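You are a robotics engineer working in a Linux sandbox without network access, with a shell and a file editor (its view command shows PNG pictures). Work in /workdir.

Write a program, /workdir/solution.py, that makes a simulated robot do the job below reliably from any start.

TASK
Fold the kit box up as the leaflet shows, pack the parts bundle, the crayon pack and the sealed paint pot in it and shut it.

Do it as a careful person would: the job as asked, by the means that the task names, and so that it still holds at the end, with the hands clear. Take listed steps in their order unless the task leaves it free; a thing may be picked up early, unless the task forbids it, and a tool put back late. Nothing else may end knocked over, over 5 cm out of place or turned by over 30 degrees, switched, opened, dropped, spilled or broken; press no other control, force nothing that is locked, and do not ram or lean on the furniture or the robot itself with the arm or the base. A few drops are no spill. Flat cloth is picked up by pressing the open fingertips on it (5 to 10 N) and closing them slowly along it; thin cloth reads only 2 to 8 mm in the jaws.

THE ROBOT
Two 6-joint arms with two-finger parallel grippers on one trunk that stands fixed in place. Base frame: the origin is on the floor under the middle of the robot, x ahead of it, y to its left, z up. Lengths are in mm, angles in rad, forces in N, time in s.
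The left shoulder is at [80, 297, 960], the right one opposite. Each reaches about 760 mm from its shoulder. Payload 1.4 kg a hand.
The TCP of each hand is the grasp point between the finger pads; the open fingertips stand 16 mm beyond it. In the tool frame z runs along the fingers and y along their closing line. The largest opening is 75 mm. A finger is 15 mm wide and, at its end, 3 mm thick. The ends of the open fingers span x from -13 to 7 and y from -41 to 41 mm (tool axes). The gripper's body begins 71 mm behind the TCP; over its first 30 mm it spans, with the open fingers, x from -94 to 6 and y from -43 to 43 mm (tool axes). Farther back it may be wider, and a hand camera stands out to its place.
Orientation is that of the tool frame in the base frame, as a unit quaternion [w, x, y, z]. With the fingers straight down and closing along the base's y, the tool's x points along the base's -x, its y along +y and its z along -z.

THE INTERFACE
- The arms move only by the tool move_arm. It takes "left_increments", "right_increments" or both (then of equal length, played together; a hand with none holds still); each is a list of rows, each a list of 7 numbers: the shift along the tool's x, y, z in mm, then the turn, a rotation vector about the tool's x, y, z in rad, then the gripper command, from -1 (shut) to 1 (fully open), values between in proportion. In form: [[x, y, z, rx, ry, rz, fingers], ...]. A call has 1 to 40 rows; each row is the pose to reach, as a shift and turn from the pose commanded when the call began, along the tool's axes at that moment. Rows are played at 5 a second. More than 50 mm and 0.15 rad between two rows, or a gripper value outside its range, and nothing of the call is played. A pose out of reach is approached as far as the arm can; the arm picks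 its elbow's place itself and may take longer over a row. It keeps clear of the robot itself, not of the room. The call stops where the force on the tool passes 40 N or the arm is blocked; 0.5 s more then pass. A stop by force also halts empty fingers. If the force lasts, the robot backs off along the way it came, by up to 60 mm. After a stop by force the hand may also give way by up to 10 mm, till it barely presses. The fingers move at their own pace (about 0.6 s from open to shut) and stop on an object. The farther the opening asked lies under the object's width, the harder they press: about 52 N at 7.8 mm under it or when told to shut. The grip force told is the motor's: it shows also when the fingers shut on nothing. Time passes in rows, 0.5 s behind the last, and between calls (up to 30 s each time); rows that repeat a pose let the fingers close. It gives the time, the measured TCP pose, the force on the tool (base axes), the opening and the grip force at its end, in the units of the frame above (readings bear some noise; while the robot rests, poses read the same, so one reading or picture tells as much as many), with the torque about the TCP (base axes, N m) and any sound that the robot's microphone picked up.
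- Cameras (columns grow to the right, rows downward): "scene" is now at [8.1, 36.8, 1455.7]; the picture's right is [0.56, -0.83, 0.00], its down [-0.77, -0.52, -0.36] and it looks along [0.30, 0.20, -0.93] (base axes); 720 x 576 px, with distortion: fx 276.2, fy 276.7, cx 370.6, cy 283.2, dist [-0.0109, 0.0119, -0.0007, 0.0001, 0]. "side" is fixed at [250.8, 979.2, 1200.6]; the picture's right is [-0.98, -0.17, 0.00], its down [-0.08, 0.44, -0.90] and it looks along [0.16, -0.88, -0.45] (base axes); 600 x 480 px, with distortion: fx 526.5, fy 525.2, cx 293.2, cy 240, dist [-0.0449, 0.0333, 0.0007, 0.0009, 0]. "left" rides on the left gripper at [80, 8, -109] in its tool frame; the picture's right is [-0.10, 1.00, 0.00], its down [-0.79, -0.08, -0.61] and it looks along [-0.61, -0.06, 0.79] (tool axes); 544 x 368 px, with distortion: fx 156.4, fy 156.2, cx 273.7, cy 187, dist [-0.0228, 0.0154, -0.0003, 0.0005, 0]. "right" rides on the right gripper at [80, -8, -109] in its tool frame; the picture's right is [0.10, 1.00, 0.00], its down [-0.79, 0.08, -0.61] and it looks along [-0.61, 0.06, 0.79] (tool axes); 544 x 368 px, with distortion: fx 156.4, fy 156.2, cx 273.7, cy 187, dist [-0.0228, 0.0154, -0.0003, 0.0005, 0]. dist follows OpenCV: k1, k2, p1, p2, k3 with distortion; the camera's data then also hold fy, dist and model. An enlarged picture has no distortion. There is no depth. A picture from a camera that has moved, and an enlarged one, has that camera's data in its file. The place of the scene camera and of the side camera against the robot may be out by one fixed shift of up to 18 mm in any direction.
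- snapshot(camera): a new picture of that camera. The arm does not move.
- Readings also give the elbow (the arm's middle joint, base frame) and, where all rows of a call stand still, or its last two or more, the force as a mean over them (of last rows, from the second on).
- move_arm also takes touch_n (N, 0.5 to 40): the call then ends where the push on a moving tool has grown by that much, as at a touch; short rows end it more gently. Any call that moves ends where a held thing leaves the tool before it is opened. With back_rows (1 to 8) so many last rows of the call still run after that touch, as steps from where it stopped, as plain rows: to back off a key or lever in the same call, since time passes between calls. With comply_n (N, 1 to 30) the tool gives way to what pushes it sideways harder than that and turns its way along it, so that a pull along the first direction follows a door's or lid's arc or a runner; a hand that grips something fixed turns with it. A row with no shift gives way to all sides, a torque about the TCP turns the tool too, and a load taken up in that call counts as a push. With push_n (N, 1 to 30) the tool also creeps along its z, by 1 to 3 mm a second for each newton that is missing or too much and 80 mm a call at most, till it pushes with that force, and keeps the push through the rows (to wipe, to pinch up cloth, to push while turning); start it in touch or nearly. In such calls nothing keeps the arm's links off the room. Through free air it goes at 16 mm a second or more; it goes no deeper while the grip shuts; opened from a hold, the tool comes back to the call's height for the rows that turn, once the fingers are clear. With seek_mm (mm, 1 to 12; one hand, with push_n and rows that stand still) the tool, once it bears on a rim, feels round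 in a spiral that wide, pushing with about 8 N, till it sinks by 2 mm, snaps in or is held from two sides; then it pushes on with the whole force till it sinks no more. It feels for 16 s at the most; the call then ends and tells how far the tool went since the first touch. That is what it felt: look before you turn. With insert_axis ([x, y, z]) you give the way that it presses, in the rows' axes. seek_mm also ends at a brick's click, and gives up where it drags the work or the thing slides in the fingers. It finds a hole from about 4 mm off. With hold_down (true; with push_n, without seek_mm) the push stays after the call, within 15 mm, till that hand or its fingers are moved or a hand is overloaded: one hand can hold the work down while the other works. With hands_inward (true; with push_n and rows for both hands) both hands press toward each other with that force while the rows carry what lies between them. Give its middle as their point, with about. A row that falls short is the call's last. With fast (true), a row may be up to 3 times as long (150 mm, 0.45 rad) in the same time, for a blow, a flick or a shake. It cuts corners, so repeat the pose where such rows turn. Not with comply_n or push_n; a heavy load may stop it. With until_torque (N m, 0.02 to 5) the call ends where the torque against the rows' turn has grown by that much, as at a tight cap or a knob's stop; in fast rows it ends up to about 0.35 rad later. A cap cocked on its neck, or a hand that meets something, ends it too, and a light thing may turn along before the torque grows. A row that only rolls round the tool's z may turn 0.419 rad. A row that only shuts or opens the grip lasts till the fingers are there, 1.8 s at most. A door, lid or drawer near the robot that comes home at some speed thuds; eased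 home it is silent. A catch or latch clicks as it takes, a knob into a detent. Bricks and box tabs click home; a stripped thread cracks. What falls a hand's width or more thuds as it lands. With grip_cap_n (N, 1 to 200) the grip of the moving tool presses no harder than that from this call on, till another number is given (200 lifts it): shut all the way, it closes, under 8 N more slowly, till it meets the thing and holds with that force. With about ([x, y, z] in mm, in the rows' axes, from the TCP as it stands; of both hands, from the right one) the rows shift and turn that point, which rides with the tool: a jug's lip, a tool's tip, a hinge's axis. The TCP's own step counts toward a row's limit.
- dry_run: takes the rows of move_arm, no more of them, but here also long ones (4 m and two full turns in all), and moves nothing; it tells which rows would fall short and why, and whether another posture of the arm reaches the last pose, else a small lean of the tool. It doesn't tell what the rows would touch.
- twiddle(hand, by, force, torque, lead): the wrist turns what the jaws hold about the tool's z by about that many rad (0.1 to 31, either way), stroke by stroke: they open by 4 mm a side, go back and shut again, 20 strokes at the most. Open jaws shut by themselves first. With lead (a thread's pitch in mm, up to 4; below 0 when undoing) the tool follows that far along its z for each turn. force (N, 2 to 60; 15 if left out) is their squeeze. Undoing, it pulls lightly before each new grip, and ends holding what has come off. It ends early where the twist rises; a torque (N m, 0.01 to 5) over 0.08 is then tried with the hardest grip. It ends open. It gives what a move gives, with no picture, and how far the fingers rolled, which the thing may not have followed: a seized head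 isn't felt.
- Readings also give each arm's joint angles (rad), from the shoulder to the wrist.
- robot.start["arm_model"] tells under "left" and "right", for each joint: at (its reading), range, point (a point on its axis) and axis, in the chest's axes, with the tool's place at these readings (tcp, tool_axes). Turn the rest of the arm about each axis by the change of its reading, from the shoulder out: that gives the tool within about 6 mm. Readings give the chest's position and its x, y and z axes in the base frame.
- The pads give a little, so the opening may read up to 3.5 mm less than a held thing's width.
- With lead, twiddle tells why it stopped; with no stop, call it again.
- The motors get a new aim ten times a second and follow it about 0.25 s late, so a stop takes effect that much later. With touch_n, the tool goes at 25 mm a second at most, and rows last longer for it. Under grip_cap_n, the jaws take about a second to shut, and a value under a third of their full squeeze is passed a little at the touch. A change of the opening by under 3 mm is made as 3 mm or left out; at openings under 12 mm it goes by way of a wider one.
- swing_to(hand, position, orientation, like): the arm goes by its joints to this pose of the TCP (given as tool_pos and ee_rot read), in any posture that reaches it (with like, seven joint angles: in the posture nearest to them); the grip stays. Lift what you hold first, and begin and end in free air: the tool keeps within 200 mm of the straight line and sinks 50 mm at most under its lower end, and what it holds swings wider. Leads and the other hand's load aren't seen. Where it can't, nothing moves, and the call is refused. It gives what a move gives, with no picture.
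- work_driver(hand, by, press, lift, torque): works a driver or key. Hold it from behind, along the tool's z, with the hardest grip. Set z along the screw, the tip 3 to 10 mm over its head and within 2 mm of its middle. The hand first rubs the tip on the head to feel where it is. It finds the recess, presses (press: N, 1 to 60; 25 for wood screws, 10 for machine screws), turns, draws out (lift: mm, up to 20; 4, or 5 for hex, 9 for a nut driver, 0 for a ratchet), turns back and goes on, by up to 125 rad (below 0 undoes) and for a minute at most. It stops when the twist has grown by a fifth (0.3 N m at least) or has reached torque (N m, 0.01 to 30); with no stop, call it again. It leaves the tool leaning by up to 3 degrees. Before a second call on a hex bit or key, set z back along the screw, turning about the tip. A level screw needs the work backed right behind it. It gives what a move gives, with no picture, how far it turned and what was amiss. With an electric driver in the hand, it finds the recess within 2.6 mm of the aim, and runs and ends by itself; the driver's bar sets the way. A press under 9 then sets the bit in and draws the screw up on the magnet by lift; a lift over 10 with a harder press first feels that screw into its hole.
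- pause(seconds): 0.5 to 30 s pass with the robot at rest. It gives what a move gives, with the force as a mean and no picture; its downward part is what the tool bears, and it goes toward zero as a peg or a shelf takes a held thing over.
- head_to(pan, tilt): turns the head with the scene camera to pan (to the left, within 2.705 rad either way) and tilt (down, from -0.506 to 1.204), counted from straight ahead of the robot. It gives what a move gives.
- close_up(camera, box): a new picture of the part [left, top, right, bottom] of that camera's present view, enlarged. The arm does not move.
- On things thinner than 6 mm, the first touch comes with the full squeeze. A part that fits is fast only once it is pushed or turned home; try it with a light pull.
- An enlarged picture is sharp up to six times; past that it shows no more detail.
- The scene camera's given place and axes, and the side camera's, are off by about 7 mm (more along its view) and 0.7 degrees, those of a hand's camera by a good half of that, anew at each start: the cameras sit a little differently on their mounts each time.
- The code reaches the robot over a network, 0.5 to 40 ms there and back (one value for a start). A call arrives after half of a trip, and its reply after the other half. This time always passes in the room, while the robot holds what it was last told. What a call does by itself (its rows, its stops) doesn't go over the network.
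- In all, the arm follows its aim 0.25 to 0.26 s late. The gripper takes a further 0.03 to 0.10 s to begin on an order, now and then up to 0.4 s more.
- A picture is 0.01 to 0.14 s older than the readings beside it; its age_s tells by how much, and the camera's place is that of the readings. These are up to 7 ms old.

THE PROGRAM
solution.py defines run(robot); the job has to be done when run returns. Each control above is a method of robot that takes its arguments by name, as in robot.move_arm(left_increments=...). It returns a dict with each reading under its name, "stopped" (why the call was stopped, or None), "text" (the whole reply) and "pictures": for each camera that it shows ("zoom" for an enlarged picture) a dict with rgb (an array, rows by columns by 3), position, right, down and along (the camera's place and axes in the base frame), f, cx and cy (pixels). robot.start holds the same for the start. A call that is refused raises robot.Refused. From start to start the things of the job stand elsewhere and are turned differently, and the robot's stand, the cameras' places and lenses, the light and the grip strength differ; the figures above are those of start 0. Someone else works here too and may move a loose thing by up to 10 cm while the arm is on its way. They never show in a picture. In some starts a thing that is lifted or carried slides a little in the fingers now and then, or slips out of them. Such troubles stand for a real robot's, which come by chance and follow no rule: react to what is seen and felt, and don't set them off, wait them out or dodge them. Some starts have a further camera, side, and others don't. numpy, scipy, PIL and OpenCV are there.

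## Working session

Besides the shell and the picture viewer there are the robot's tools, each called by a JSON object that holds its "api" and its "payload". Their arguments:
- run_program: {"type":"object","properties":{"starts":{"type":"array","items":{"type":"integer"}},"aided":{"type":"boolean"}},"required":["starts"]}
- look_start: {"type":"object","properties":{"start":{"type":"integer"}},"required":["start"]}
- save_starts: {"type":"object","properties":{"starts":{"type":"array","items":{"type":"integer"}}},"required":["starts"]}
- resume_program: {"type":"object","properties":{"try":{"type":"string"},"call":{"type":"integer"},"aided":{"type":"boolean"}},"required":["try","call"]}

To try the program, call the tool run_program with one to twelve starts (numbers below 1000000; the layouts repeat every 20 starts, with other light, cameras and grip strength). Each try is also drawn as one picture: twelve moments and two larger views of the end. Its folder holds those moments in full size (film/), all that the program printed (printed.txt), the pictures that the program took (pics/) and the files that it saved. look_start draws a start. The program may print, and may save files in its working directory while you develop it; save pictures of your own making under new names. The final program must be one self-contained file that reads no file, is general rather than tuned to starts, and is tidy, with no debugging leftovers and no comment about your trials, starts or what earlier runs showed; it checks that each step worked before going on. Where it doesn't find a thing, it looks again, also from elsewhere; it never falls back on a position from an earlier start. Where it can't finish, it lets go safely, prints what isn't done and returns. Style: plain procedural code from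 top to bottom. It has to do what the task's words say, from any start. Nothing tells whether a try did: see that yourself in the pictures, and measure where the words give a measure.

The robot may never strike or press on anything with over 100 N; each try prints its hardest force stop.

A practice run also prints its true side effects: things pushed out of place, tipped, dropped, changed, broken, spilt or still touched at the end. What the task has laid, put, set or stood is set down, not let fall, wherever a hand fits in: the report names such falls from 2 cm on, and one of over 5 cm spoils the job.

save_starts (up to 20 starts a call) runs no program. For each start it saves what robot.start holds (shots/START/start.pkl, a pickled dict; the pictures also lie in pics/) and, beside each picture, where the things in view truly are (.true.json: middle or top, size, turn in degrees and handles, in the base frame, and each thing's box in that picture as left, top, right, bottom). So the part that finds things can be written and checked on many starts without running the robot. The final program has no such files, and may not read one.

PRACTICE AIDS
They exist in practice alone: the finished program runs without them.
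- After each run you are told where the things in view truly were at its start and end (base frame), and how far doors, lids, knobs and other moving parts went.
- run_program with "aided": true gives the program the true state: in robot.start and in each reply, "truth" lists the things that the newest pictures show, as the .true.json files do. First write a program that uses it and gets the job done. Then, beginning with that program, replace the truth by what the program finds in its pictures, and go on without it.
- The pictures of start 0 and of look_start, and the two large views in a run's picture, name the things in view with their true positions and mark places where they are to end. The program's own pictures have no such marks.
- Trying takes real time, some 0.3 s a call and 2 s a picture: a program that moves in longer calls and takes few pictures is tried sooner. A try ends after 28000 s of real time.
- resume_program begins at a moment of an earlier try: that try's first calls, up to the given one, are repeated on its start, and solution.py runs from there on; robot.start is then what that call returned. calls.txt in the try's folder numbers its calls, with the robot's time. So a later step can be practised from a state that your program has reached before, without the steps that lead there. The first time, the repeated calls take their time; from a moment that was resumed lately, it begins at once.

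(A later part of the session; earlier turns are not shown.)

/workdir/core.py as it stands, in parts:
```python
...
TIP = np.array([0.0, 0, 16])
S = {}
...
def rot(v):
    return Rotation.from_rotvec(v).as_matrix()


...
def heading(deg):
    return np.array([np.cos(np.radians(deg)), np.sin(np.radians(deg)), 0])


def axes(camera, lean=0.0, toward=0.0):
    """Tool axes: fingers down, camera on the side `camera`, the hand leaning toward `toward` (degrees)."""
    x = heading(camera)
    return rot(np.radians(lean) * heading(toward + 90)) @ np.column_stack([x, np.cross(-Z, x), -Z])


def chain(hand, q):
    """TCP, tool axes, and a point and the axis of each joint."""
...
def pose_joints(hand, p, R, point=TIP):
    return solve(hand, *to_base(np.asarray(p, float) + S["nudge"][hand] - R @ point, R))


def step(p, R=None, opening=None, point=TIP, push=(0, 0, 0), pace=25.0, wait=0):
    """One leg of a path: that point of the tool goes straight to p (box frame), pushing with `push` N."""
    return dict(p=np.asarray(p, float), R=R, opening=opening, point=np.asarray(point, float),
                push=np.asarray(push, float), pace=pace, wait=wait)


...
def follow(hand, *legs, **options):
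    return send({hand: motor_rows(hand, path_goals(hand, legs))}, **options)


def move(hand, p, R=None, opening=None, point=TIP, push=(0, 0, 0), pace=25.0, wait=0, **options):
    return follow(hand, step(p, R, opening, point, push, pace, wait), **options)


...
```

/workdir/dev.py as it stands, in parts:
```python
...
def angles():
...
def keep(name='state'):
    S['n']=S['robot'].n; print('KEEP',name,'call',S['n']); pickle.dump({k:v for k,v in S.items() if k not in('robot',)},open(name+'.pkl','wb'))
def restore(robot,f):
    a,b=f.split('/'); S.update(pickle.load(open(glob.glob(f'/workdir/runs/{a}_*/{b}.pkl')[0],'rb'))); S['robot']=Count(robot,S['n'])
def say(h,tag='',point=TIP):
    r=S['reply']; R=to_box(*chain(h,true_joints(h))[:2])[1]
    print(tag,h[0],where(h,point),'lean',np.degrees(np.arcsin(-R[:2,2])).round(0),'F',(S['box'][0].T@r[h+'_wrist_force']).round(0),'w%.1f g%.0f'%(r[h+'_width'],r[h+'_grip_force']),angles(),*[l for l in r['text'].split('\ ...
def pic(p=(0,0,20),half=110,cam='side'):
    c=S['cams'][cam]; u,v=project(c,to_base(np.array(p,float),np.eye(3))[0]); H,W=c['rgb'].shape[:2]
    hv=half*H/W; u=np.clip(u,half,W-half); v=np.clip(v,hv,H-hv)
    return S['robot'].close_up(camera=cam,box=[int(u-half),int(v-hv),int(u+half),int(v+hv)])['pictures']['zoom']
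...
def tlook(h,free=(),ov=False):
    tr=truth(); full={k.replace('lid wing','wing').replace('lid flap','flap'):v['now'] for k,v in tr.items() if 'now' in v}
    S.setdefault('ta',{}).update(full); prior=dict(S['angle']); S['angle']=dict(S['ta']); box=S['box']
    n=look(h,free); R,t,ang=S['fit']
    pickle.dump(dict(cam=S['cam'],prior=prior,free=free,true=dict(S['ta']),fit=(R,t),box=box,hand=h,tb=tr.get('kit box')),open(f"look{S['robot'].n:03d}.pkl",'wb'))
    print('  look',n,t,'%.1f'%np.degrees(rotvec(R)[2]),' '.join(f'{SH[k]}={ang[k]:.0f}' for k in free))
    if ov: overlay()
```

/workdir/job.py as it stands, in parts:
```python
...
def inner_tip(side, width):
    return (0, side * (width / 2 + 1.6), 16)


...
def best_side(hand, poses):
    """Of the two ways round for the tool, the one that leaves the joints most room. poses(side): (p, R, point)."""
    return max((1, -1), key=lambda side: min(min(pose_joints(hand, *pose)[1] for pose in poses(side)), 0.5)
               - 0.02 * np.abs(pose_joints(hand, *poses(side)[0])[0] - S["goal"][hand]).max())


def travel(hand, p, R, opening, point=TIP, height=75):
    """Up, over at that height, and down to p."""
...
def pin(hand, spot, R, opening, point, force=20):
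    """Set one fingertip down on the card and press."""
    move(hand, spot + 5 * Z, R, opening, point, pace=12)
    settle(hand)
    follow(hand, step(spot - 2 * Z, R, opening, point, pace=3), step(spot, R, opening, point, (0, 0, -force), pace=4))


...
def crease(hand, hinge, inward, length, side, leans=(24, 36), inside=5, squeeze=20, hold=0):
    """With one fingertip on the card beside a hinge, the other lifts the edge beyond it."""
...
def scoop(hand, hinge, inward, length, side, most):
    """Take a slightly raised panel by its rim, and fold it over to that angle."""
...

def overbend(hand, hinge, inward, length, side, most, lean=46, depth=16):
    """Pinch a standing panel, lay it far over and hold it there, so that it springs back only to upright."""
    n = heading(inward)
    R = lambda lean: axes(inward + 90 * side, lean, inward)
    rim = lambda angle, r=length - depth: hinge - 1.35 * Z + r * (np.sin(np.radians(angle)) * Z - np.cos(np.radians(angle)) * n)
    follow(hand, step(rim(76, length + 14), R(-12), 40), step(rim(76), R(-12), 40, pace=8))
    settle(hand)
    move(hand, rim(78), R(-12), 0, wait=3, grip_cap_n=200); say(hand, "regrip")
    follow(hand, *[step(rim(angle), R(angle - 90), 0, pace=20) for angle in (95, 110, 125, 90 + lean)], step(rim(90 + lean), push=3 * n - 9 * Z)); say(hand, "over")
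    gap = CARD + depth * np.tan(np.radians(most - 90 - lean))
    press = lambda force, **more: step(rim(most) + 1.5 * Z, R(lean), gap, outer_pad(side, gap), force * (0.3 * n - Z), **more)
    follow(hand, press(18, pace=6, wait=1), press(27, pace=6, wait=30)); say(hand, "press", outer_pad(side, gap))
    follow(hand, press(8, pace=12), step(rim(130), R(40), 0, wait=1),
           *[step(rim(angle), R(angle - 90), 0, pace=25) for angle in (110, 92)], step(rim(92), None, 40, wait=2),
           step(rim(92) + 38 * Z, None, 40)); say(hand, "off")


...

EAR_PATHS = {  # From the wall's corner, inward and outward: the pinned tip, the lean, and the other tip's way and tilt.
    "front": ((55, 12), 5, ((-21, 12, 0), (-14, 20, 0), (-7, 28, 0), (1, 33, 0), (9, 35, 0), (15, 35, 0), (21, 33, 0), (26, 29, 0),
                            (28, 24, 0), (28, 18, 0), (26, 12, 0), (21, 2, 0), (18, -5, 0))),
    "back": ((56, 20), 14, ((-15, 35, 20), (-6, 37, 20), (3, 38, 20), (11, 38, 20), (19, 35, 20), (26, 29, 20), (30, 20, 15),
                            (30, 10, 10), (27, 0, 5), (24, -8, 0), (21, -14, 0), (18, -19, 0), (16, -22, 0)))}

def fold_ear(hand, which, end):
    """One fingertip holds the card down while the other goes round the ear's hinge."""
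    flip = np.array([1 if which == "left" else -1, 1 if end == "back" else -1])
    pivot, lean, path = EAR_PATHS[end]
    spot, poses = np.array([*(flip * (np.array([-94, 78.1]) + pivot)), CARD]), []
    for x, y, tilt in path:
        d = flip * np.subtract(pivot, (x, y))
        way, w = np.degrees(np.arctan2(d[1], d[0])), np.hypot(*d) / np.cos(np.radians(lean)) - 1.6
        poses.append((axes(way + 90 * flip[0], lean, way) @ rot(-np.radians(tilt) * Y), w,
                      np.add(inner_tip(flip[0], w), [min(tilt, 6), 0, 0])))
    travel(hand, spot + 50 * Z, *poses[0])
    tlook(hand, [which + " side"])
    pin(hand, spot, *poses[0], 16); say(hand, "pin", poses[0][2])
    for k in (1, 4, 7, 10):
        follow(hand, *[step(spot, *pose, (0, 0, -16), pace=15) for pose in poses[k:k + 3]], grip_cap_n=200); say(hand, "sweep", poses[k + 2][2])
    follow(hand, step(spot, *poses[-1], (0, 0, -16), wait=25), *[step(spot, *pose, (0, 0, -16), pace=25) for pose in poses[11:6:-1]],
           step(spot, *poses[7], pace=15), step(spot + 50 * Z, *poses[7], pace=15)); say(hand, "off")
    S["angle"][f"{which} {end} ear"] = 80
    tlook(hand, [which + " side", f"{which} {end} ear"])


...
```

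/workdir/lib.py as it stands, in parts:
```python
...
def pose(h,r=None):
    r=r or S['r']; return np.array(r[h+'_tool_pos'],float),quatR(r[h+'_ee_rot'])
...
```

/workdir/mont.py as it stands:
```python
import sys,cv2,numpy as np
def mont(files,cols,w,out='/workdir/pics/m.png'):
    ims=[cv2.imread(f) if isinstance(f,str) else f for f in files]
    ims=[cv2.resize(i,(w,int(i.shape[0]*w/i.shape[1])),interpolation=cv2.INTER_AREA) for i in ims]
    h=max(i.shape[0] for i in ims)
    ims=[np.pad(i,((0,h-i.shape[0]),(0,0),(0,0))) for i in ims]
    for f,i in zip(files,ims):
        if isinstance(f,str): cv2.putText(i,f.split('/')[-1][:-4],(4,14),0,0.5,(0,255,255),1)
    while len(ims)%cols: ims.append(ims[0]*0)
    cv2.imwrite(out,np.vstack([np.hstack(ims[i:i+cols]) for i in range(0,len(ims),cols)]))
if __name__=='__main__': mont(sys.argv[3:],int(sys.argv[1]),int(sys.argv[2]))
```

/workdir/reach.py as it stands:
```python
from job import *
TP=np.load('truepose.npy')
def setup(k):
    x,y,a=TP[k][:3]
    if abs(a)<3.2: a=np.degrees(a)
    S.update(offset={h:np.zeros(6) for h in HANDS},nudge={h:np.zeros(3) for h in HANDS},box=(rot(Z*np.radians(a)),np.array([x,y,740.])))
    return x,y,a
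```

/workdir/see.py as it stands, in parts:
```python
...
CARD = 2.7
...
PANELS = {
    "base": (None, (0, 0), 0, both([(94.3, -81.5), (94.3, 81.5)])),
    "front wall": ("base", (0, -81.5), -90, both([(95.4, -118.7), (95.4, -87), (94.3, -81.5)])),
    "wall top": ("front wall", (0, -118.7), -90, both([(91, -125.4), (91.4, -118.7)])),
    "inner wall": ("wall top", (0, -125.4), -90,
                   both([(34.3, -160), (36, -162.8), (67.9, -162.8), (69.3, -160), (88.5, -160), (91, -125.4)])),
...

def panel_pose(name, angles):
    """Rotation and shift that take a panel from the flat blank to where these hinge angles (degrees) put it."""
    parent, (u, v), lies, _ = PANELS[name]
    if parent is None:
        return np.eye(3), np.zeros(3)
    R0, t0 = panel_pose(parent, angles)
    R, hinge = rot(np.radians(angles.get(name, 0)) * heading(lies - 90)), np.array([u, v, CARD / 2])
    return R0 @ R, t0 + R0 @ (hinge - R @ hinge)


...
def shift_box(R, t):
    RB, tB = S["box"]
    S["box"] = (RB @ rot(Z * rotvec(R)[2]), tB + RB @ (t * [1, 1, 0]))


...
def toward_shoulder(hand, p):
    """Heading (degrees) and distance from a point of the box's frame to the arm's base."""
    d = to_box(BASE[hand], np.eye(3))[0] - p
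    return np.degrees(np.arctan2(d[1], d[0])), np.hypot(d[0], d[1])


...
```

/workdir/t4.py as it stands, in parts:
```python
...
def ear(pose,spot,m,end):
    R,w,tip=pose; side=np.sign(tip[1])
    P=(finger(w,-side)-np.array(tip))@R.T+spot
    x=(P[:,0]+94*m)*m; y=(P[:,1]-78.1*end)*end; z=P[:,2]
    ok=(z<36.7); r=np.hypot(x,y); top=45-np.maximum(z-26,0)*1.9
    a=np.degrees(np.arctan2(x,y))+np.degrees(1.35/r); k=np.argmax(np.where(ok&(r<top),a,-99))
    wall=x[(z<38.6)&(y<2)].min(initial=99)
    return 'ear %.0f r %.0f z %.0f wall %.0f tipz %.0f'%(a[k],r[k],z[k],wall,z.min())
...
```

{"api": "resume_program", "payload": {"try": "063_start18", "call": 168, "aided": true}}

```text
start 18: the program ran to its end; ended at 286 s after 24 calls; force stops 0; side effects: kit box right back ear is still touched; picture: runs/067_start18/film.png
truly, at the start (base frame, mm): kit box middle [376.0, 122.0, 741.0], turned 35.0 degrees; parts bundle middle [658.0, -39.0, 755.0], turned -37.0 degrees; kit box inside top [375.0, 123.0, 743.0], turned 35.0 degrees; crayon pack middle [610.0, -103.0, 755.0], turned -37.0 degrees; sealed paint pot middle [563.0, -168.0, 759.0], turned -37.0 degrees; kit box left side middle [284.0, 57.0, 741.0], turned to 0.0 degrees (shut 90.0, open 0.0); kit box left front ear middle [342.0, -25.0, 741.0], turned to 0.0 degrees (shut 90.0, open 0.0); kit box back wall middle [319.0, 204.0, 741.0], turned to -0.0 degrees (shut 90.0, open 0.0); kit box left back ear middle [227.0, 139.0, 741.0], turned to 0.0 degrees (shut 90.0, open 0.0); kit box front wall middle [434.0, 40.0, 741.0], turned to -0.0 degrees (shut 90.0, open 0.0); kit box wall top middle [446.0, 22.0, 741.0], turned to 0.0 degrees (shut 90.0, open 0.0); kit box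 right side middle [468.0, 187.0, 741.0], turned to 0.0 degrees (shut 90.0, open 0.0); kit box inner wall middle [459.0, 4.0, 741.0], turned to 0.0 degrees (shut 90.0, open 0.0); kit box lid middle [264.0, 282.0, 741.0], turned to 0.0 degrees (shut 90.0, open 0.0); kit box right back ear middle [411.0, 268.0, 741.0], turned to 0.0 degrees (shut 90.0, open 0.0); kit box left lid wing middle [178.0, 225.0, 741.0], turned to 0.0 degrees (shut 90.0, open 0.0)
truly, at the end (base frame, mm): kit box middle [398.0, 120.0, 744.0], turned 34.0 degrees; parts bundle middle [658.0, -39.0, 755.0], turned -37.0 degrees; kit box inside top [397.0, 122.0, 745.0], turned 34.0 degrees; crayon pack middle [610.0, -103.0, 755.0], turned -37.0 degrees; sealed paint pot middle [563.0, -168.0, 759.0], turned -37.0 degrees; kit box right back ear middle [411.0, 244.0, 759.0], turned to 40.0 degrees (shut 90.0, open 0.0); kit box back wall middle [342.0, 204.0, 741.0], turned to 1.8 degrees (shut 90.0, open 0.0); kit box right lid wing middle [374.0, 342.0, 753.0], turned to 1.4 degrees (shut 90.0, open 0.0); kit box lid middle [289.0, 282.0, 752.0], turned to 7.7 degrees (shut 90.0, open 0.0); kit box right side middle [475.0, 173.0, 763.0], turned to 92.1 degrees (shut 90.0, open 0.0); kit box left back ear middle [263.0, 151.0, 759.0], turned to -1.0 degrees (shut 90.0, open 0.0); kit box lid flap middle [240.0, 357.0, 765.0], turned to 1.3 degrees (shut 90.0, open 0.0); kit box left lid wing middle [202.0, 227.0, 752.0], turned to 0.2 degrees (shut 90.0, open 0.0); kit box left side middle [319.0, 68.0, 763.0], turned to 88.1 degrees (shut 90.0, open 0.0); kit box inner wall middle [439.0, 59.0, 766.0], turned to 97.8 degrees (shut 90.0, open 0.0); kit box wall top middle [441.0, 56.0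, 784.0], turned to 80.9 degrees (shut 90.0, open 0.0)
truly, parts that move: kit box left side turns from 90 (shut) to 0 (open) degrees: 0 at the start, 0 to 88.1 on the way, 88.1 at the end; kit box left front ear turns from 90 (shut) to 0 (open) degrees: 0 at the start, 0 to 89.4 on the way, 89.4 at the end; kit box back wall turns from 90 (shut) to 0 (open) degrees: -0 at the start, -1 to 2.4 on the way, 1.8 at the end; kit box left back ear turns from 90 (shut) to 0 (open) degrees: 0 at the start, -1.1 to 0 on the way, -1 at the end; kit box front wall turns from 90 (shut) to 0 (open) degrees: -0 at the start, -0 to 89.2 on the way, 89.2 at the end; kit box wall top turns from 90 (shut) to 0 (open) degrees: 0 at the start, 0 to 80.9 on the way, 80.9 at the end; kit box right side turns from 90 (shut) to 0 (open) degrees: 0 at the start, 0 to 92.1 on the way, 92.1 at the end; kit box inner wall turns from 90 (shut) to 0 (open) degrees: 0 at the start, 0 to 97.8 on the way, 97.8 at the end
free l [102.2  72.7  77.8] lean [-2. 23.] F [-1.  0. -4.] w39.9 g0 BW=-1 LID=7 box 398,121,742 34 t0
KEEP free call 171
  look 86 [ 5.1 -3.5  0.4] -0.9 
pin l [36.8 99.3  1.3] lean [-17.  17.] F [ 1. -3.  9.] w73.0 g0  box 398,121,741 34 t0
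sweep1 l [36.6 98.6  1.1] lean [-18.  16.] F [ 2. -2. 13.] w64.6 g0 RBE=-4 box 398,122,741 34 t0
sweep2 l [37.2 99.6  0.9] lean [-19.  15.] F [ 3. -0. 15.] w56.2 g0 RBE=8 box 398,123,741 34 t0
sweep3 l [ 37.2 101.3   0.3] lean [-20.  13.] F [ 3.  1. 13.] w47.9 g0 RBE=21 box 399,123,741 34 t0
sweep4 l [ 39.8 101.2   0.7] lean [-20.  13.] F [ 1.  1. 17.] w40.3 g1 RBE=35 BW=2 box 399,124,745 34 t3
sweep5 l [ 45.6 104.2   2.6] lean [-21.  14.] F [ 3. -1. 12.] w31.5 g2 RBE=40 box 398,122,744 34 t2
sweep6 l [ 52.7 113.    5.2] lean [-18.  11.] F [-1.  7. 18.] w25.8 g3  box 398,120,744 34 t2
```

```bash
cd /workdir && python3 mont.py 2 600 $(ls runs/067_start18/pics/*zoom.png)
```

```text
(no output)
```

View /workdir/pics/m.png

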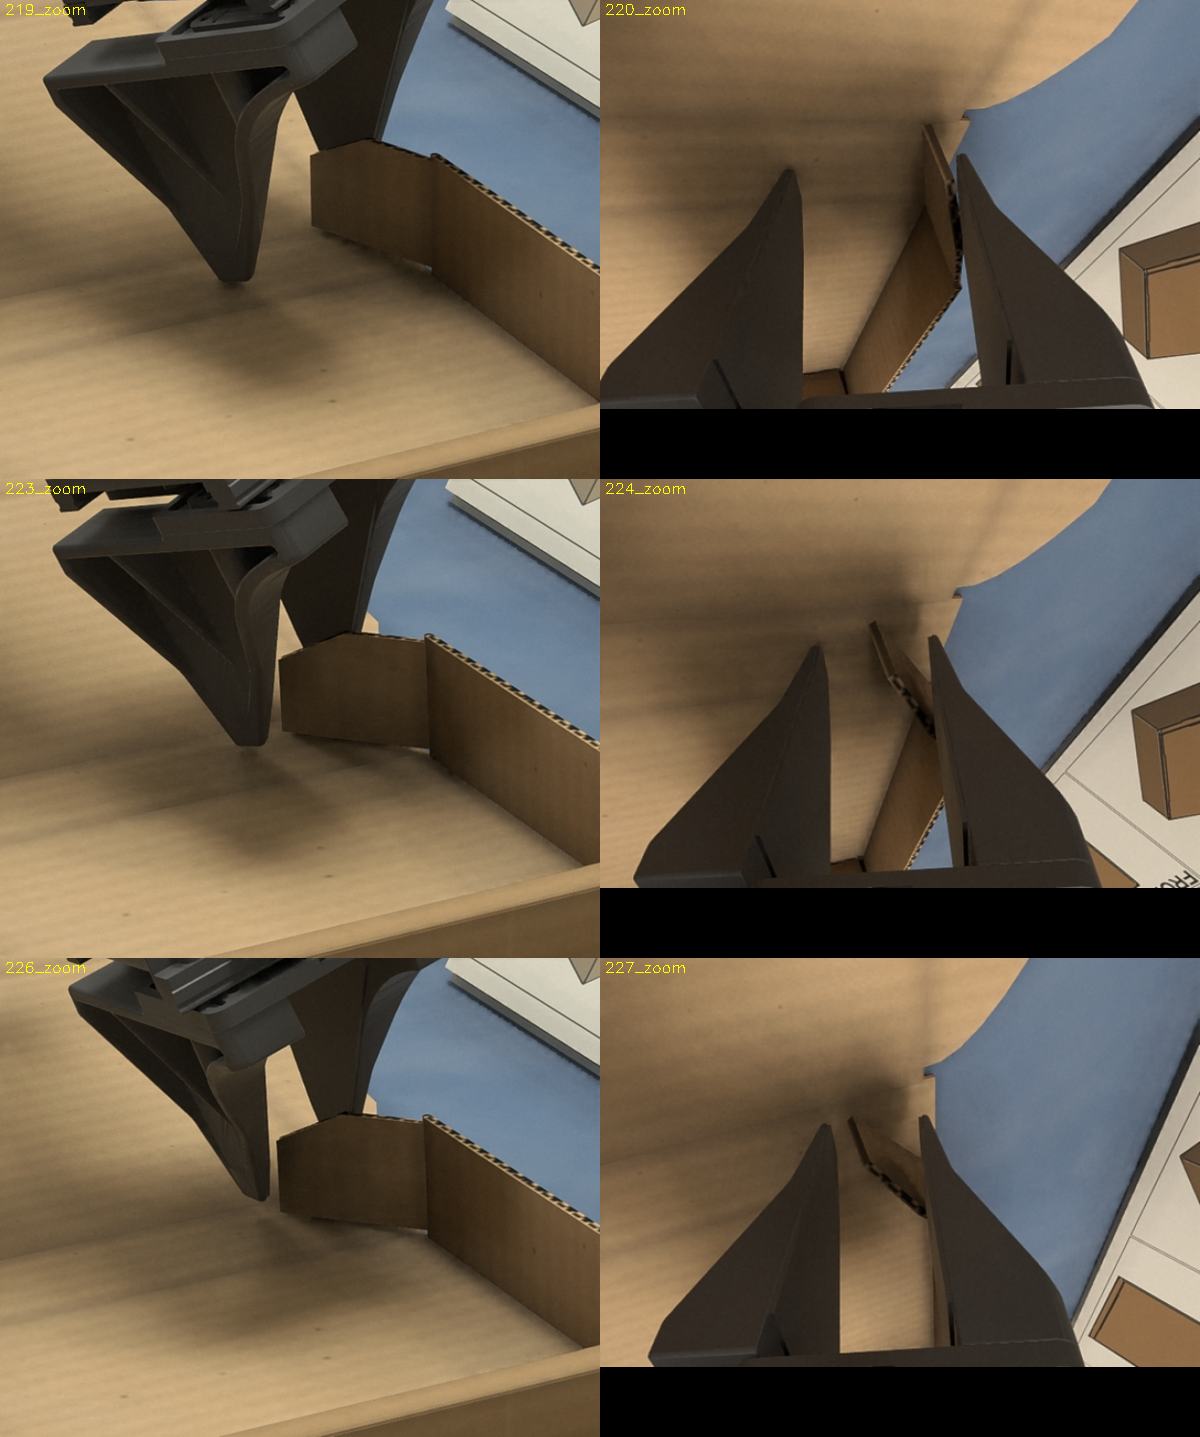

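```bash
cd /workdir && python3 - <<'E'
from t4 import *
def show(pivot,lean,path):
  m=1;e=1;flip=np.array([m,e]); spot=np.array([*(flip * (np.array([-94, 78.1]) + pivot)), CARD])
  for x,y,tilt in path:
        d = flip * np.subtract(pivot, (x, y))
        way, w = np.degrees(np.arctan2(d[1], d[0])), np.hypot(*d) / np.cos(np.radians(lean)) - 1.6
        p=(axes(way + 90 * flip[0], lean, way) @ rot(-np.radians(tilt) * Y), w, np.add(inner_tip(flip[0], w), [min(tilt, 6), 0, 0]))
        print((x,y,tilt),'w %.0f cam %.0f'%(w,way+90),ear(p,spot,m,e))
show((55,-6),8,((-12,26,36),(-5,31,36),(2,35,36),(9,36,36),(16,35,36),(23,31,36),(29,24,36),(32,15,34),(32,6,28),(30,-3,20),(27,-11,12),(23,-18,5),(19,-23,0),(16,-26,0)))
E
```

```text
(-12, 26, 36) w 73 cam 64 ear -5 r 36 z 30 wall 99 tipz 13
(-5, 31, 36) w 70 cam 58 ear 6 r 40 z 29 wall 99 tipz 13
(2, 35, 36) w 66 cam 52 ear 15 r 43 z 27 wall 99 tipz 12
(9, 36, 36) w 61 cam 48 ear 23 r 45 z 24 wall 99 tipz 11
(16, 35, 36) w 56 cam 44 ear 31 r 41 z 28 wall 99 tipz 11
(23, 31, 36) w 48 cam 41 ear 43 r 42 z 27 wall 99 tipz 10
(29, 24, 36) w 38 cam 41 ear 63 r 25 z 36 wall 99 tipz 8
(32, 15, 34) w 30 cam 48 ear 89 r 25 z 36 wall 25 tipz 7
(32, 6, 28) w 25 cam 62 ear 115 r 24 z 37 wall 22 tipz 6
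(30, -3, 20) w 24 cam 83 ear 135 r 35 z 31 wall 26 tipz 6
(27, -11, 12) w 27 cam 100 ear 141 r 44 z 26 wall 23 tipz 7
(23, -18, 5) w 33 cam 111 ear 145 r 44 z 17 wall 19 tipz 7
(19, -23, 0) w 39 cam 115 ear 151 r 44 z 18 wall 13 tipz 8
(16, -26, 0) w 43 cam 117 ear 158 r 24 z 9 wall 10 tipz 9
```

```bash
cd /workdir && python3 - <<'E'
s=open('job.py').read()
a=s.index('    "back": ((56, 20)'); b=s.index('def fold_ear')
s=s[:a]+'''    "back": ((55, -3), 7, ((-16, 22, 20), (-7, 30, 26), (2, 35, 30), (10, 36, 30), (17, 34, 30), (24, 30, 30), (29, 23, 30),
                           (31, 14, 27), (29, 4, 20), (26, -6, 10), (22, -15, 3), (18, -22, 0), (15.5, -25, 0)))}


'''+s[b:]
open('job.py','w').write(s)
E
cat > solution.py <<'E'
import sys; sys.path.insert(0,'/workdir')
from job import *
def run(robot):
    restore(robot,'067/free')
    for which in ('left','right'): fold_ear('left',which,'back')
    keep('back')
E
```

```text
(no output)
```

{"api": "resume_program", "payload": {"try": "067_start18", "call": 171, "aided": true}}

```text
start 18: the program ran to its end; ended at 325 s after 29 calls; force stops 0; side effects: none; picture: runs/068_start18/film.png
truly, at the start (base frame, mm): kit box middle [376.0, 122.0, 741.0], turned 35.0 degrees; parts bundle middle [658.0, -39.0, 755.0], turned -37.0 degrees; kit box inside top [375.0, 123.0, 743.0], turned 35.0 degrees; crayon pack middle [610.0, -103.0, 755.0], turned -37.0 degrees; sealed paint pot middle [563.0, -168.0, 759.0], turned -37.0 degrees; kit box left side middle [284.0, 57.0, 741.0], turned to 0.0 degrees (shut 90.0, open 0.0); kit box left front ear middle [342.0, -25.0, 741.0], turned to 0.0 degrees (shut 90.0, open 0.0); kit box back wall middle [319.0, 204.0, 741.0], turned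 to -0.0 degrees (shut 90.0, open 0.0); kit box left back ear middle [227.0, 139.0, 741.0], turned to 0.0 degrees (shut 90.0, open 0.0); kit box front wall middle [434.0, 40.0, 741.0], turned to -0.0 degrees (shut 90.0, open 0.0); kit box wall top middle [446.0, 22.0, 741.0], turned to 0.0 degrees (shut 90.0, open 0.0); kit box right side middle [468.0, 187.0, 741.0], turned to 0.0 degrees (shut 90.0, open 0.0); kit box inner wall middle [459.0, 4.0, 741.0], turned to 0.0 degrees (shut 90.0, open 0.0); kit box lid middle [264.0, 282.0, 741.0], turned to 0.0 degrees (shut 90.0, open 0.0); kit box right back ear middle [411.0, 268.0, 741.0], turned to 0.0 degrees (shut 90.0, open 0.0); kit box left lid wing middle [178.0, 225.0, 741.0], turned to 0.0 degrees (shut 90.0, open 0.0)
truly, at the end (base frame, mm): kit box middle [397.0, 124.0, 741.0], turned 34.0 degrees; parts bundle middle [658.0, -39.0, 755.0], turned -37.0 degrees; kit box inside top [396.0, 125.0, 743.0], turned 34.0 degrees; crayon pack middle [610.0, -103.0, 755.0], turned -37.0 degrees; sealed paint pot middle [563.0, -168.0, 759.0], turned -37.0 degrees; kit box right back ear middle [414.0, 227.0, 759.0], turned to 95.1 degrees (shut 90.0, open 0.0); kit box back wall middle [340.0, 207.0, 741.0], turned to -0.0 degrees (shut 90.0, open 0.0); kit box right side middle [474.0, 176.0, 760.0], turned to 91.0 degrees (shut 90.0, open 0.0); kit box left back ear middle [293.0, 146.0, 760.0], turned to 95.1 degrees (shut 90.0, open 0.0); kit box lid middle [288.0, 285.0, 752.0], turned to 8.1 degrees (shut 90.0, open 0.0); kit box right lid wing middle [372.0, 345.0, 753.0], turned to 1.3 degrees (shut 90.0, open 0.0); kit box wall top middle [441.0, 59.0, 779.0], turned to 81.0 degrees (shut 90.0, open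 0.0); kit box inner wall middle [438.0, 62.0, 761.0], turned to 97.8 degrees (shut 90.0, open 0.0); kit box left side middle [318.0, 71.0, 760.0], turned to 88.6 degrees (shut 90.0, open 0.0); kit box front wall middle [442.0, 56.0, 760.0], turned to 89.3 degrees (shut 90.0, open 0.0); kit box left lid wing middle [201.0, 229.0, 753.0], turned to 0.2 degrees (shut 90.0, open 0.0)
truly, parts that move: kit box left side turns from 90 (shut) to 0 (open) degrees: 0 at the start, 0 to 88.7 on the way, 88.6 at the end; kit box left front ear turns from 90 (shut) to 0 (open) degrees: 0 at the start, 0 to 89.4 on the way, 89.4 at the end; kit box back wall turns from 90 (shut) to 0 (open) degrees: -0 at the start, -1 to 0.2 on the way, -0 at the end; kit box left back ear turns from 90 (shut) to 0 (open) degrees: 0 at the start, -1.1 to 162.7 on the way, 95.1 at the end; kit box front wall turns from 90 (shut) to 0 (open) degrees: -0 at the start, -0 to 89.3 on the way, 89.3 at the end; kit box wall top turns from 90 (shut) to 0 (open) degrees: 0 at the start, 0 to 81 on the way, 81 at the end; kit box right side turns from 90 (shut) to 0 (open) degrees: 0 at the start, 0 to 91 on the way, 91 at the end; kit box inner wall turns from 90 (shut) to 0 (open) degrees: 0 at the start, 0 to 97.8 on the way, 97.8 at the end
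  look 116 [ 4.  -8.1  0.5] -1.4 LS=83
pin l [-41.6  74.8   1.7] lean [13. 17.] F [-1.  0. 12.] w74.1 g0  box 398,121,741 34 t0
sweep l [-43.1  78.1   0.8] lean [25. 17.] F [-4.  1. 15.] w58.5 g0 LBE=28 box 396,121,741 34 t0
sweep l [-43.3  78.    0.7] lean [26. 16.] F [-5.  4. 19.] w35.7 g0 LBE=76 box 395,121,741 34 t0
sweep l [-43.9  76.8   1.3] lean [ 7. 10.] F [-1.  4. 16.] w27.0 g0 LBE=144 box 394,121,741 34 t0
sweep l [-40.2  71.6   1.5] lean [7. 4.] F [ 0.  0. 14.] w44.1 g0 LBE=163
off l [-55.3  78.   58.5] lean [21. 18.] F [-1. -1. -4.] w27.7 g0 LBE=95 box 395,119,742 34 t0
  look 139 [-1.5  3.1  0.9] 0.3 LS=85 LBE=93
  look 120 [-0.1  0.1 -0.4] 0.3 RS=88
pin l [37.3 77.8  0.9] lean [-13.  16.] F [ 1. -3.  8.] w74.5 g0  box 395,120,741 34 t0
sweep l [35.9 81.1  0.7] lean [-23.  17.] F [ 5. -2. 10.] w58.1 g0 RBE=22 box 395,122,741 34 t0
sweep l [37.4 81.7  0.2] lean [-25.  15.] F [ 1.  3. 18.] w35.7 g0 RBE=59 box 395,124,741 34 t0
sweep l [39.1 79.4  0.6] lean [-6. 10.] F [-1.  3. 15.] w27.4 g0 RBE=142
sweep l [36.7 73.8  0.5] lean [-5.  4.] F [-1.  3. 16.] w43.7 g0 WT=81 RBE=163
off l [56.8 79.9 57. ] lean [-21.  17.] F [ 1.  1. -4.] w27.4 g0 RBE=95 box 397,124,741 34 t0
  look 130 [ 1.  -0.1  0.6] -0.6 RS=86 RBE=93
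KEEP back call 200
```

```bash
cd /workdir && cat > t5.py <<'E'
from reach import *
import itertools
def rocked(beta,L,v,lean,du,hv,z=14):
    R=rot(-np.radians(beta)*X); c=np.array([0,81.5,0.])
    return np.array([du,hv+37-37*np.cos(np.radians(L)),37*np.sin(np.radians(L))])+R@(np.array([94,v,z])-c), R@axes(90,lean,90)
def plate(h,p,R,point=TIP):
    q,room=pose_joints(h,p,R,point); tcp,Rb,pts,_=chain(h,q)
    body=[(tcp+Rb@np.array(a),r) for a,r in (((-44,0,-85),52),((-44,0,-130),52),((-44,0,-166),52),((-44,0,-240),52),((80,8,-109),25))]
    d=min(np.hypot(max(b[0]-150,0),max(abs(b[2]-905)-15,0))-r for b,r in body)
    low=min(b[2]-r-740 for b,r in body)
    return room,d,low
if __name__=='__main__':
  for k in range(20):
    setup(k); best=[]
    for v,lean,du,hv in itertools.product((-30,-10,10),(-25,-15,-5,5),(0,-25),(-95,-60,-25,10,45,81)):
        r=[plate('left',*rocked(b,L,v,lean,d,h)) for b,L,d,h in ((0,0,0,81.5),(30,25,du,hv),(60,0,du,hv),(93,0,du,hv))]
        m=np.min(r,axis=0); best.append((min(m[0],m[1]/100,(m[2]-8)/60),v,lean,du,hv,m.round(2).tolist()))
    best.sort(reverse=True)
    print(k,'%.0f %.0f'%toward_shoulder('left',np.zeros(3)),'%.2f'%best[0][0],best[0][1:],[ '%.2f %d'%(b[0],b[4]) for b in best if b[1:4]==(-10,-15,0)][:1])
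E
python3 t5.py
```

```text
0 149 303 0.40 (-10, -25, -25, -95, [0.4, 170.22, 34.94]) ['0.09 -95']
1 121 310 0.41 (-30, -15, 0, -60, [0.41, 102.44, 33.35]) ['0.09 81']
2 82 403 0.06 (-10, -15, 0, -60, [0.06, 59.38, 13.38]) ['0.06 -60']
3 89 299 0.24 (-10, -25, -25, -95, [0.24, 37.96, 34.94]) ['-0.10 -95']
4 102 406 -0.07 (-30, -5, 0, -60, [-0.07, 111.92, 10.03]) ['-0.19 81']
5 123 282 0.42 (-30, -15, 0, -95, [0.46, 114.22, 33.35]) ['0.09 10']
6 110 363 0.09 (-10, -15, 0, 10, [0.18, 47.78, 13.38]) ['0.09 10']
7 114 403 -0.05 (-30, -5, 0, -25, [-0.05, 140.57, 10.03]) ['-0.24 81']
8 114 359 0.09 (-10, -15, 0, 10, [0.2, 72.14, 13.38]) ['0.09 10']
9 108 310 0.26 (-30, -15, 0, -60, [0.26, 59.44, 33.35]) ['0.09 -25']
10 156 345 0.21 (-10, -25, 0, 10, [0.21, 210.42, 34.94]) ['0.09 -60']
11 123 290 0.42 (-30, -15, 0, -60, [0.43, 83.2, 33.35]) ['0.09 45']
12 155 311 0.38 (-10, -25, -25, -95, [0.38, 201.57, 34.94]) ['0.09 -25']
13 91 290 0.25 (-10, -25, 0, -95, [0.25, 41.72, 34.94]) ['-0.11 -95']
14 103 321 0.18 (-30, -15, 0, -60, [0.18, 27.19, 33.35]) ['0.09 -95']
15 132 381 0.03 (-30, -5, 0, 10, [0.11, 187.31, 10.03]) ['-0.05 81']
16 116 325 0.34 (-30, -15, 0, 10, [0.34, 85.72, 33.35]) ['0.09 81']
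17 115 371 0.08 (-10, -15, 0, 81, [0.08, 70.62, 13.38]) ['0.08 81']
18 116 363 0.09 (-10, -15, 0, 81, [0.16, 55.2, 13.38]) ['0.09 81']
19 126 367 0.09 (-10, -15, 0, 81, [0.09, 131.29, 13.38]) ['0.09 81']
```

```bash
cd /workdir && python3 - <<'E'
s=open('see.py').read()
s=s.replace('''    if parent is None:
        return np.eye(3), np.zeros(3)
    R0, t0 = panel_pose(parent, angles)
''','''    if parent is None:
        return tray_pose(angles.get("back wall", 0) if angles.get("rocked") else 0)
    R0, t0 = panel_pose(parent, angles)
''')
s=s.replace('''def panel_pose(name, angles):''','''def tray_pose(tilt, rise=0):
    """Rotation and shift of the tray, tipped back by `tilt`, with the back wall rising by `rise` from the lid (degrees)."""
    R, wall = rot(-np.radians(tilt) * X), rot(-np.radians(rise) * X)
    return R, [0, 118.5, CARD / 2] - 37 * wall @ Y - R @ [0, 81.5, CARD / 2]


def panel_pose(name, angles):''')
open('see.py','w').write(s)
s=open('job.py').read()
a=s.index('def overbend'); b=s.index('EAR_PATHS = ')
s=s[:a]+'''def overbend(hand, hinge, inward, length, side, most):
    """One fingertip holds the card down while the other lays a standing panel far over, so that it springs back to upright."""
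    gap, poses = length + 5, []
    for angle in (40, 52, 70, 85, 100, 115, 130, (130 + most) / 2, most):
        lean, a = np.interp(angle, [40, 70, 130, 148, 170], [0, 20, 40, 40, 24]), np.radians(angle)
        closing, along, face = (heading(d)[:2] for d in (180 - lean, 180 - angle, 90 - angle))
        face = face * [-1, 1] if False else np.array([-np.sin(a), -np.cos(a)])
        corner = CARD / 2 * face - [gap, CARD / 2 + 3.3 * np.sin(np.radians(lean))]
        w = (corner + length * along) @ closing if angle - 90 <= lean else corner @ face / (closing @ face)
        poses.append((axes(inward + 90 * side, lean, inward), w, inner_tip(side, w)))
    spot, down = hinge + (gap + 1.6) * heading(inward), (0, 0, -27)
    move(hand, spot + (length + 12) * Z, *poses[0])
    pin(hand, spot, *poses[0], 27); say(hand, "pin", poses[0][2])
    for k in (1, 4, 7):
        follow(hand, *[step(spot, *pose, down, pace=15) for pose in poses[k:k + 3]], grip_cap_n=200); say(hand, "bend", poses[min(k + 2, 8)][2])
    follow(hand, step(spot, *poses[-1], down, wait=25), *[step(spot, *poses[k], down) for k in (6, 4, 2, 1)],
           step(spot, *poses[1], pace=15), step(spot + (length + 12) * Z, *poses[1], pace=15)); say(hand, "off")
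    return poses


def fold_up(hand, name, most):
    _, (u, v), lies, outline = PANELS[name]
    hinge, inward = np.array([u, v, CARD]), lies + 180
    length = max(np.subtract(outline, (u, v)) @ heading(lies)[:2])
    side = best_side(hand, lambda side: [(hinge + z * Z, axes(inward + 90 * side, lean, inward), TIP)
                                         for z, lean in ((0, -6), (20, 40))])
    travel(hand, hinge + 55 * Z, axes(inward + 90 * side), length + 9, inner_tip(side, length + 9))
    tlook(hand, ["lid"])
    crease(hand, hinge, inward, length, side)
    scoop(hand, hinge, inward, length, side, 118)
    S["angle"][name] = 60
    tlook(hand, ["lid", name])
    overbend(hand, hinge, inward, length, side, most)
    S["angle"][name] = 88
    tlook(hand, ["lid", name])


'''.replace('''        closing, along, face = (heading(d)[:2] for d in (180 - lean, 180 - angle, 90 - angle))
        face = face * [-1, 1] if False else np.array([-np.sin(a), -np.cos(a)])
''','''        closing, along, face = (heading(d)[:2] for d in (180 - lean, 180 - angle, 270 - angle))
''').replace('lean, a = np.interp(angle, [40, 70, 130, 148, 170], [0, 20, 40, 40, 24]), np.radians(angle)','lean = np.interp(angle, [40, 70, 130, 148, 170], [0, 20, 40, 40, 24])')+s[b:]
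s+='''

def by_wall(grip, tilt, rise=0, shift=(0, 0), push=0, opening=0, **more):
    """The left hand's leg that puts the tray, held by its right side, into that pose."""
    v, lean = grip
    R, t = tray_pose(tilt, rise)
    return step(R @ [94, v, 14] + t + [*shift, 0], R @ axes(90, lean, 90), opening, push=(0, 0, -push), **more)


def take_wall(grip, tilt=0):
    hand = "left"
    leg = lambda: by_wall(grip, S["angle"]["back wall"] if tilt else 0)
    travel(hand, leg()["p"] - 60 * leg()["R"][:, 2], leg()["R"], 40, height=150 if tilt else 75)
    tlook(hand, ["back wall"])
    p, R = leg()["p"], leg()["R"]
    follow(hand, step(p - 6 * R[:, 2], R, 40, pace=15), step(p, R, 30, pace=5), step(p, R, 0, wait=3), grip_cap_n=200); say(hand, "wall")


def leave_wall(grip, tilt=0):
    leg = by_wall(grip, tilt, opening=40, wait=3)
    follow("left", leg, dict(leg, p=leg["p"] - 60 * leg["R"][:, 2], wait=0)); say("left", "left")


def raise_back(grip=(-20, -15), shift=(0, -130)):
    hand = "left"
    take_wall(grip)
    follow(hand, by_wall(grip, 14, 12), by_wall(grip, 28, 22, (0, -30)), by_wall(grip, 30, 24, shift)); say(hand, "slid")
    shift_box(np.eye(3), np.array([*shift, 0]))
    for tilt, rise, push in ((45, 15, 4), (60, 4, 7), (78, 0, 9), (93, 0, 9)):
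        follow(hand, by_wall(grip, tilt, rise, push=push, pace=18)); say(hand, f"tilt {tilt} {by_wall(grip, tilt, rise)['p']}")
    pic((0, 60, 60), 130)
    follow(hand, by_wall(grip, 93, push=9, wait=25), by_wall(grip, 70, push=3), by_wall(grip, 48)); say(hand, "back")
    leave_wall(grip, 48)
    S["angle"].update({"rocked": 1, "back wall": 45})
    tlook(hand, ["back wall", "lid"])
'''
open('job.py','w').write(s)
s=open('dev.py').read()
s=s.replace("S['angle']=dict(S['ta']); box","S['angle']=dict(S['ta'],rocked=prior.get('rocked',0)); box")
open('dev.py','w').write(s)
E
python3 - <<'E'
from job import *
for length,most in ((37.2,144),(29.5,155),(29.5,168)):
    gap=length+5; o=[]
    for angle in (40, 52, 70, 85, 100, 115, 130, (130 + most) / 2, most):
        lean = np.interp(angle, [40, 70, 130, 148, 170], [0, 20, 40, 40, 24])
        closing, along, face = (heading(d)[:2] for d in (180 - lean, 180 - angle, 270 - angle))
        corner = CARD / 2 * face - [gap, CARD / 2 + 3.3 * np.sin(np.radians(lean))]
        w = (corner + length * along) @ closing if angle - 90 <= lean else corner @ face / (closing @ face)
        o.append('%.0f:%.0f/%.1f r%.0f'%(angle,lean,w,(w*closing-corner)@along))
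    print(*o)
E
cat > solution.py <<'E'
import sys; sys.path.insert(0,'/workdir')
from job import *
def run(robot):
    restore(robot,'068/back')
    raise_back()
    pic((0,100,40),130)
    keep('rocked')
E
```

```text
40:0/71.6 r23 52:8/69.2 r25 70:20/63.8 r29 85:25/56.9 r27 100:30/49.0 r27 115:35/40.5 r28 130:40/31.4 r30 137:40/27.8 r30 144:40/24.1 r30
40:0/58.0 r19 52:8/56.1 r21 70:20/51.6 r24 85:25/46.0 r23 100:30/39.7 r23 115:35/32.9 r23 130:40/25.5 r25 142:40/20.1 r25 155:35/15.0 r25
40:0/58.0 r19 52:8/56.1 r21 70:20/51.6 r24 85:25/46.0 r23 100:30/39.7 r23 115:35/32.9 r23 130:40/25.5 r25 149:39/17.2 r26 168:25/9.6 r27
```

{"api": "resume_program", "payload": {"try": "068_start18", "call": 200, "aided": true}}

```text
start 18: the program crashed; ended at 331 s after 3 calls; force stops 0; side effects: none; picture: runs/069_start18/film.png
truly, at the start (base frame, mm): kit box middle [376.0, 122.0, 741.0], turned 35.0 degrees; parts bundle middle [658.0, -39.0, 755.0], turned -37.0 degrees; kit box inside top [375.0, 123.0, 743.0], turned 35.0 degrees; crayon pack middle [610.0, -103.0, 755.0], turned -37.0 degrees; sealed paint pot middle [563.0, -168.0, 759.0], turned -37.0 degrees; kit box left side middle [284.0, 57.0, 741.0], turned to 0.0 degrees (shut 90.0, open 0.0); kit box left front ear middle [342.0, -25.0, 741.0], turned to 0.0 degrees (shut 90.0, open 0.0); kit box back wall middle [319.0, 204.0, 741.0], turned to -0.0 degrees (shut 90.0, open 0.0); kit box left back ear middle [227.0, 139.0, 741.0], turned to 0.0 degrees (shut 90.0, open 0.0); kit box front wall middle [434.0, 40.0, 741.0], turned to -0.0 degrees (shut 90.0, open 0.0); kit box wall top middle [446.0, 22.0, 741.0], turned to 0.0 degrees (shut 90.0, open 0.0); kit box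 right side middle [468.0, 187.0, 741.0], turned to 0.0 degrees (shut 90.0, open 0.0); kit box inner wall middle [459.0, 4.0, 741.0], turned to 0.0 degrees (shut 90.0, open 0.0); kit box lid middle [264.0, 282.0, 741.0], turned to 0.0 degrees (shut 90.0, open 0.0); kit box right back ear middle [411.0, 268.0, 741.0], turned to 0.0 degrees (shut 90.0, open 0.0); kit box left lid wing middle [178.0, 225.0, 741.0], turned to 0.0 degrees (shut 90.0, open 0.0)
truly, at the end (base frame, mm): kit box middle [397.0, 124.0, 741.0], turned 34.0 degrees; parts bundle middle [658.0, -39.0, 755.0], turned -37.0 degrees; kit box inside top [396.0, 125.0, 743.0], turned 34.0 degrees; crayon pack middle [610.0, -103.0, 755.0], turned -37.0 degrees; sealed paint pot middle [563.0, -168.0, 759.0], turned -37.0 degrees; kit box right side middle [474.0, 176.0, 760.0], turned to 91.0 degrees (shut 90.0, open 0.0); kit box wall top middle [441.0, 59.0, 779.0], turned to 81.0 degrees (shut 90.0, open 0.0); kit box inner wall middle [438.0, 62.0, 761.0], turned to 97.8 degrees (shut 90.0, open 0.0); kit box front wall middle [442.0, 56.0, 760.0], turned to 89.3 degrees (shut 90.0, open 0.0); kit box right back ear middle [414.0, 227.0, 759.0], turned to 95.1 degrees (shut 90.0, open 0.0); kit box left front ear middle [381.0, 19.0, 760.0], turned to 89.4 degrees (shut 90.0, open 0.0); kit box back wall middle [340.0, 207.0, 741.0], turned to -0.0 degrees (shut 90.0, open 0.0); kit box left side middle [318.0, 71.0, 760.0], turned to 88.6 degrees (shut 90.0, open 0.0); box leaflet middle [617.0, 320.0, 873.0], turned -56.0 degrees; kit box left back ear middle [293.0, 146.0, 760.0], turned to 95.1 degrees (shut 90.0, open 0.0); kit box right lid wing middle [372.0, 345.0, 753.0], turned to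 1.3 degrees (shut 90.0, open 0.0)
truly, parts that move: kit box left side turns from 90 (shut) to 0 (open) degrees: 0 at the start, 0 to 88.7 on the way, 88.6 at the end; kit box left front ear turns from 90 (shut) to 0 (open) degrees: 0 at the start, 0 to 89.4 on the way, 89.4 at the end; kit box back wall turns from 90 (shut) to 0 (open) degrees: -0 at the start, -1 to 0.2 on the way, -0 at the end; kit box left back ear turns from 90 (shut) to 0 (open) degrees: 0 at the start, -1.1 to 162.7 on the way, 95.1 at the end; kit box front wall turns from 90 (shut) to 0 (open) degrees: -0 at the start, -0 to 89.3 on the way, 89.3 at the end; kit box wall top turns from 90 (shut) to 0 (open) degrees: 0 at the start, 0 to 81 on the way, 81 at the end; kit box right side turns from 90 (shut) to 0 (open) degrees: 0 at the start, 0 to 91 on the way, 91 at the end; kit box inner wall turns from 90 (shut) to 0 (open) degrees: 0 at the start, 0 to 97.8 on the way, 97.8 at the end
Traceback (most recent call last):
  File "solution.py", line 5, in run
    raise_back()
    ~~~~~~~~~~^^
  File "/workdir/job.py", line 254, in raise_back
    take_wall(grip)
    ~~~~~~~~~^^^^^^
  File "/workdir/job.py", line 241, in take_wall
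    travel(hand, leg()["p"] - 60 * leg()["R"][:, 2], leg()["R"], 40, height=150 if tilt else 75)
    ~~~~~~^^^^^^^^^^^^^^^^^^^^^^^^^^^^^^^^^^^^^^^^^^^^^^^^^^^^^^^^^^^^^^^^^^^^^^^^^^^^^^^^^^^^^^
  File "/workdir/job.py", line 26, in travel
    move(hand, p, R, opening, point, pace=25)
    ~~~~^^^^^^^^^^^^^^^^^^^^^^^^^^^^^^^^^^^^^
  File "/workdir/core.py", line 225, in move
    return follow(hand, step(p, R, opening, point, push, pace, wait), **options)
  File "/workdir/core.py", line 221, in follow
    return send({hand: motor_rows(hand, path_goals(hand, legs))}, **options)
                                        ~~~~~~~~~~^^^^^^^^^^^^
  File "/workdir/core.py", line 203, in path_goals
    raise Stuck(f"the {hand} hand can't reach {leg['p'].round()} {q1.round(2)}")
core.Stuck: the left hand can't reach [ 94. -36.  72.] [ 0.4  1.3  0.4  1.6  1.7 -0.5]
```

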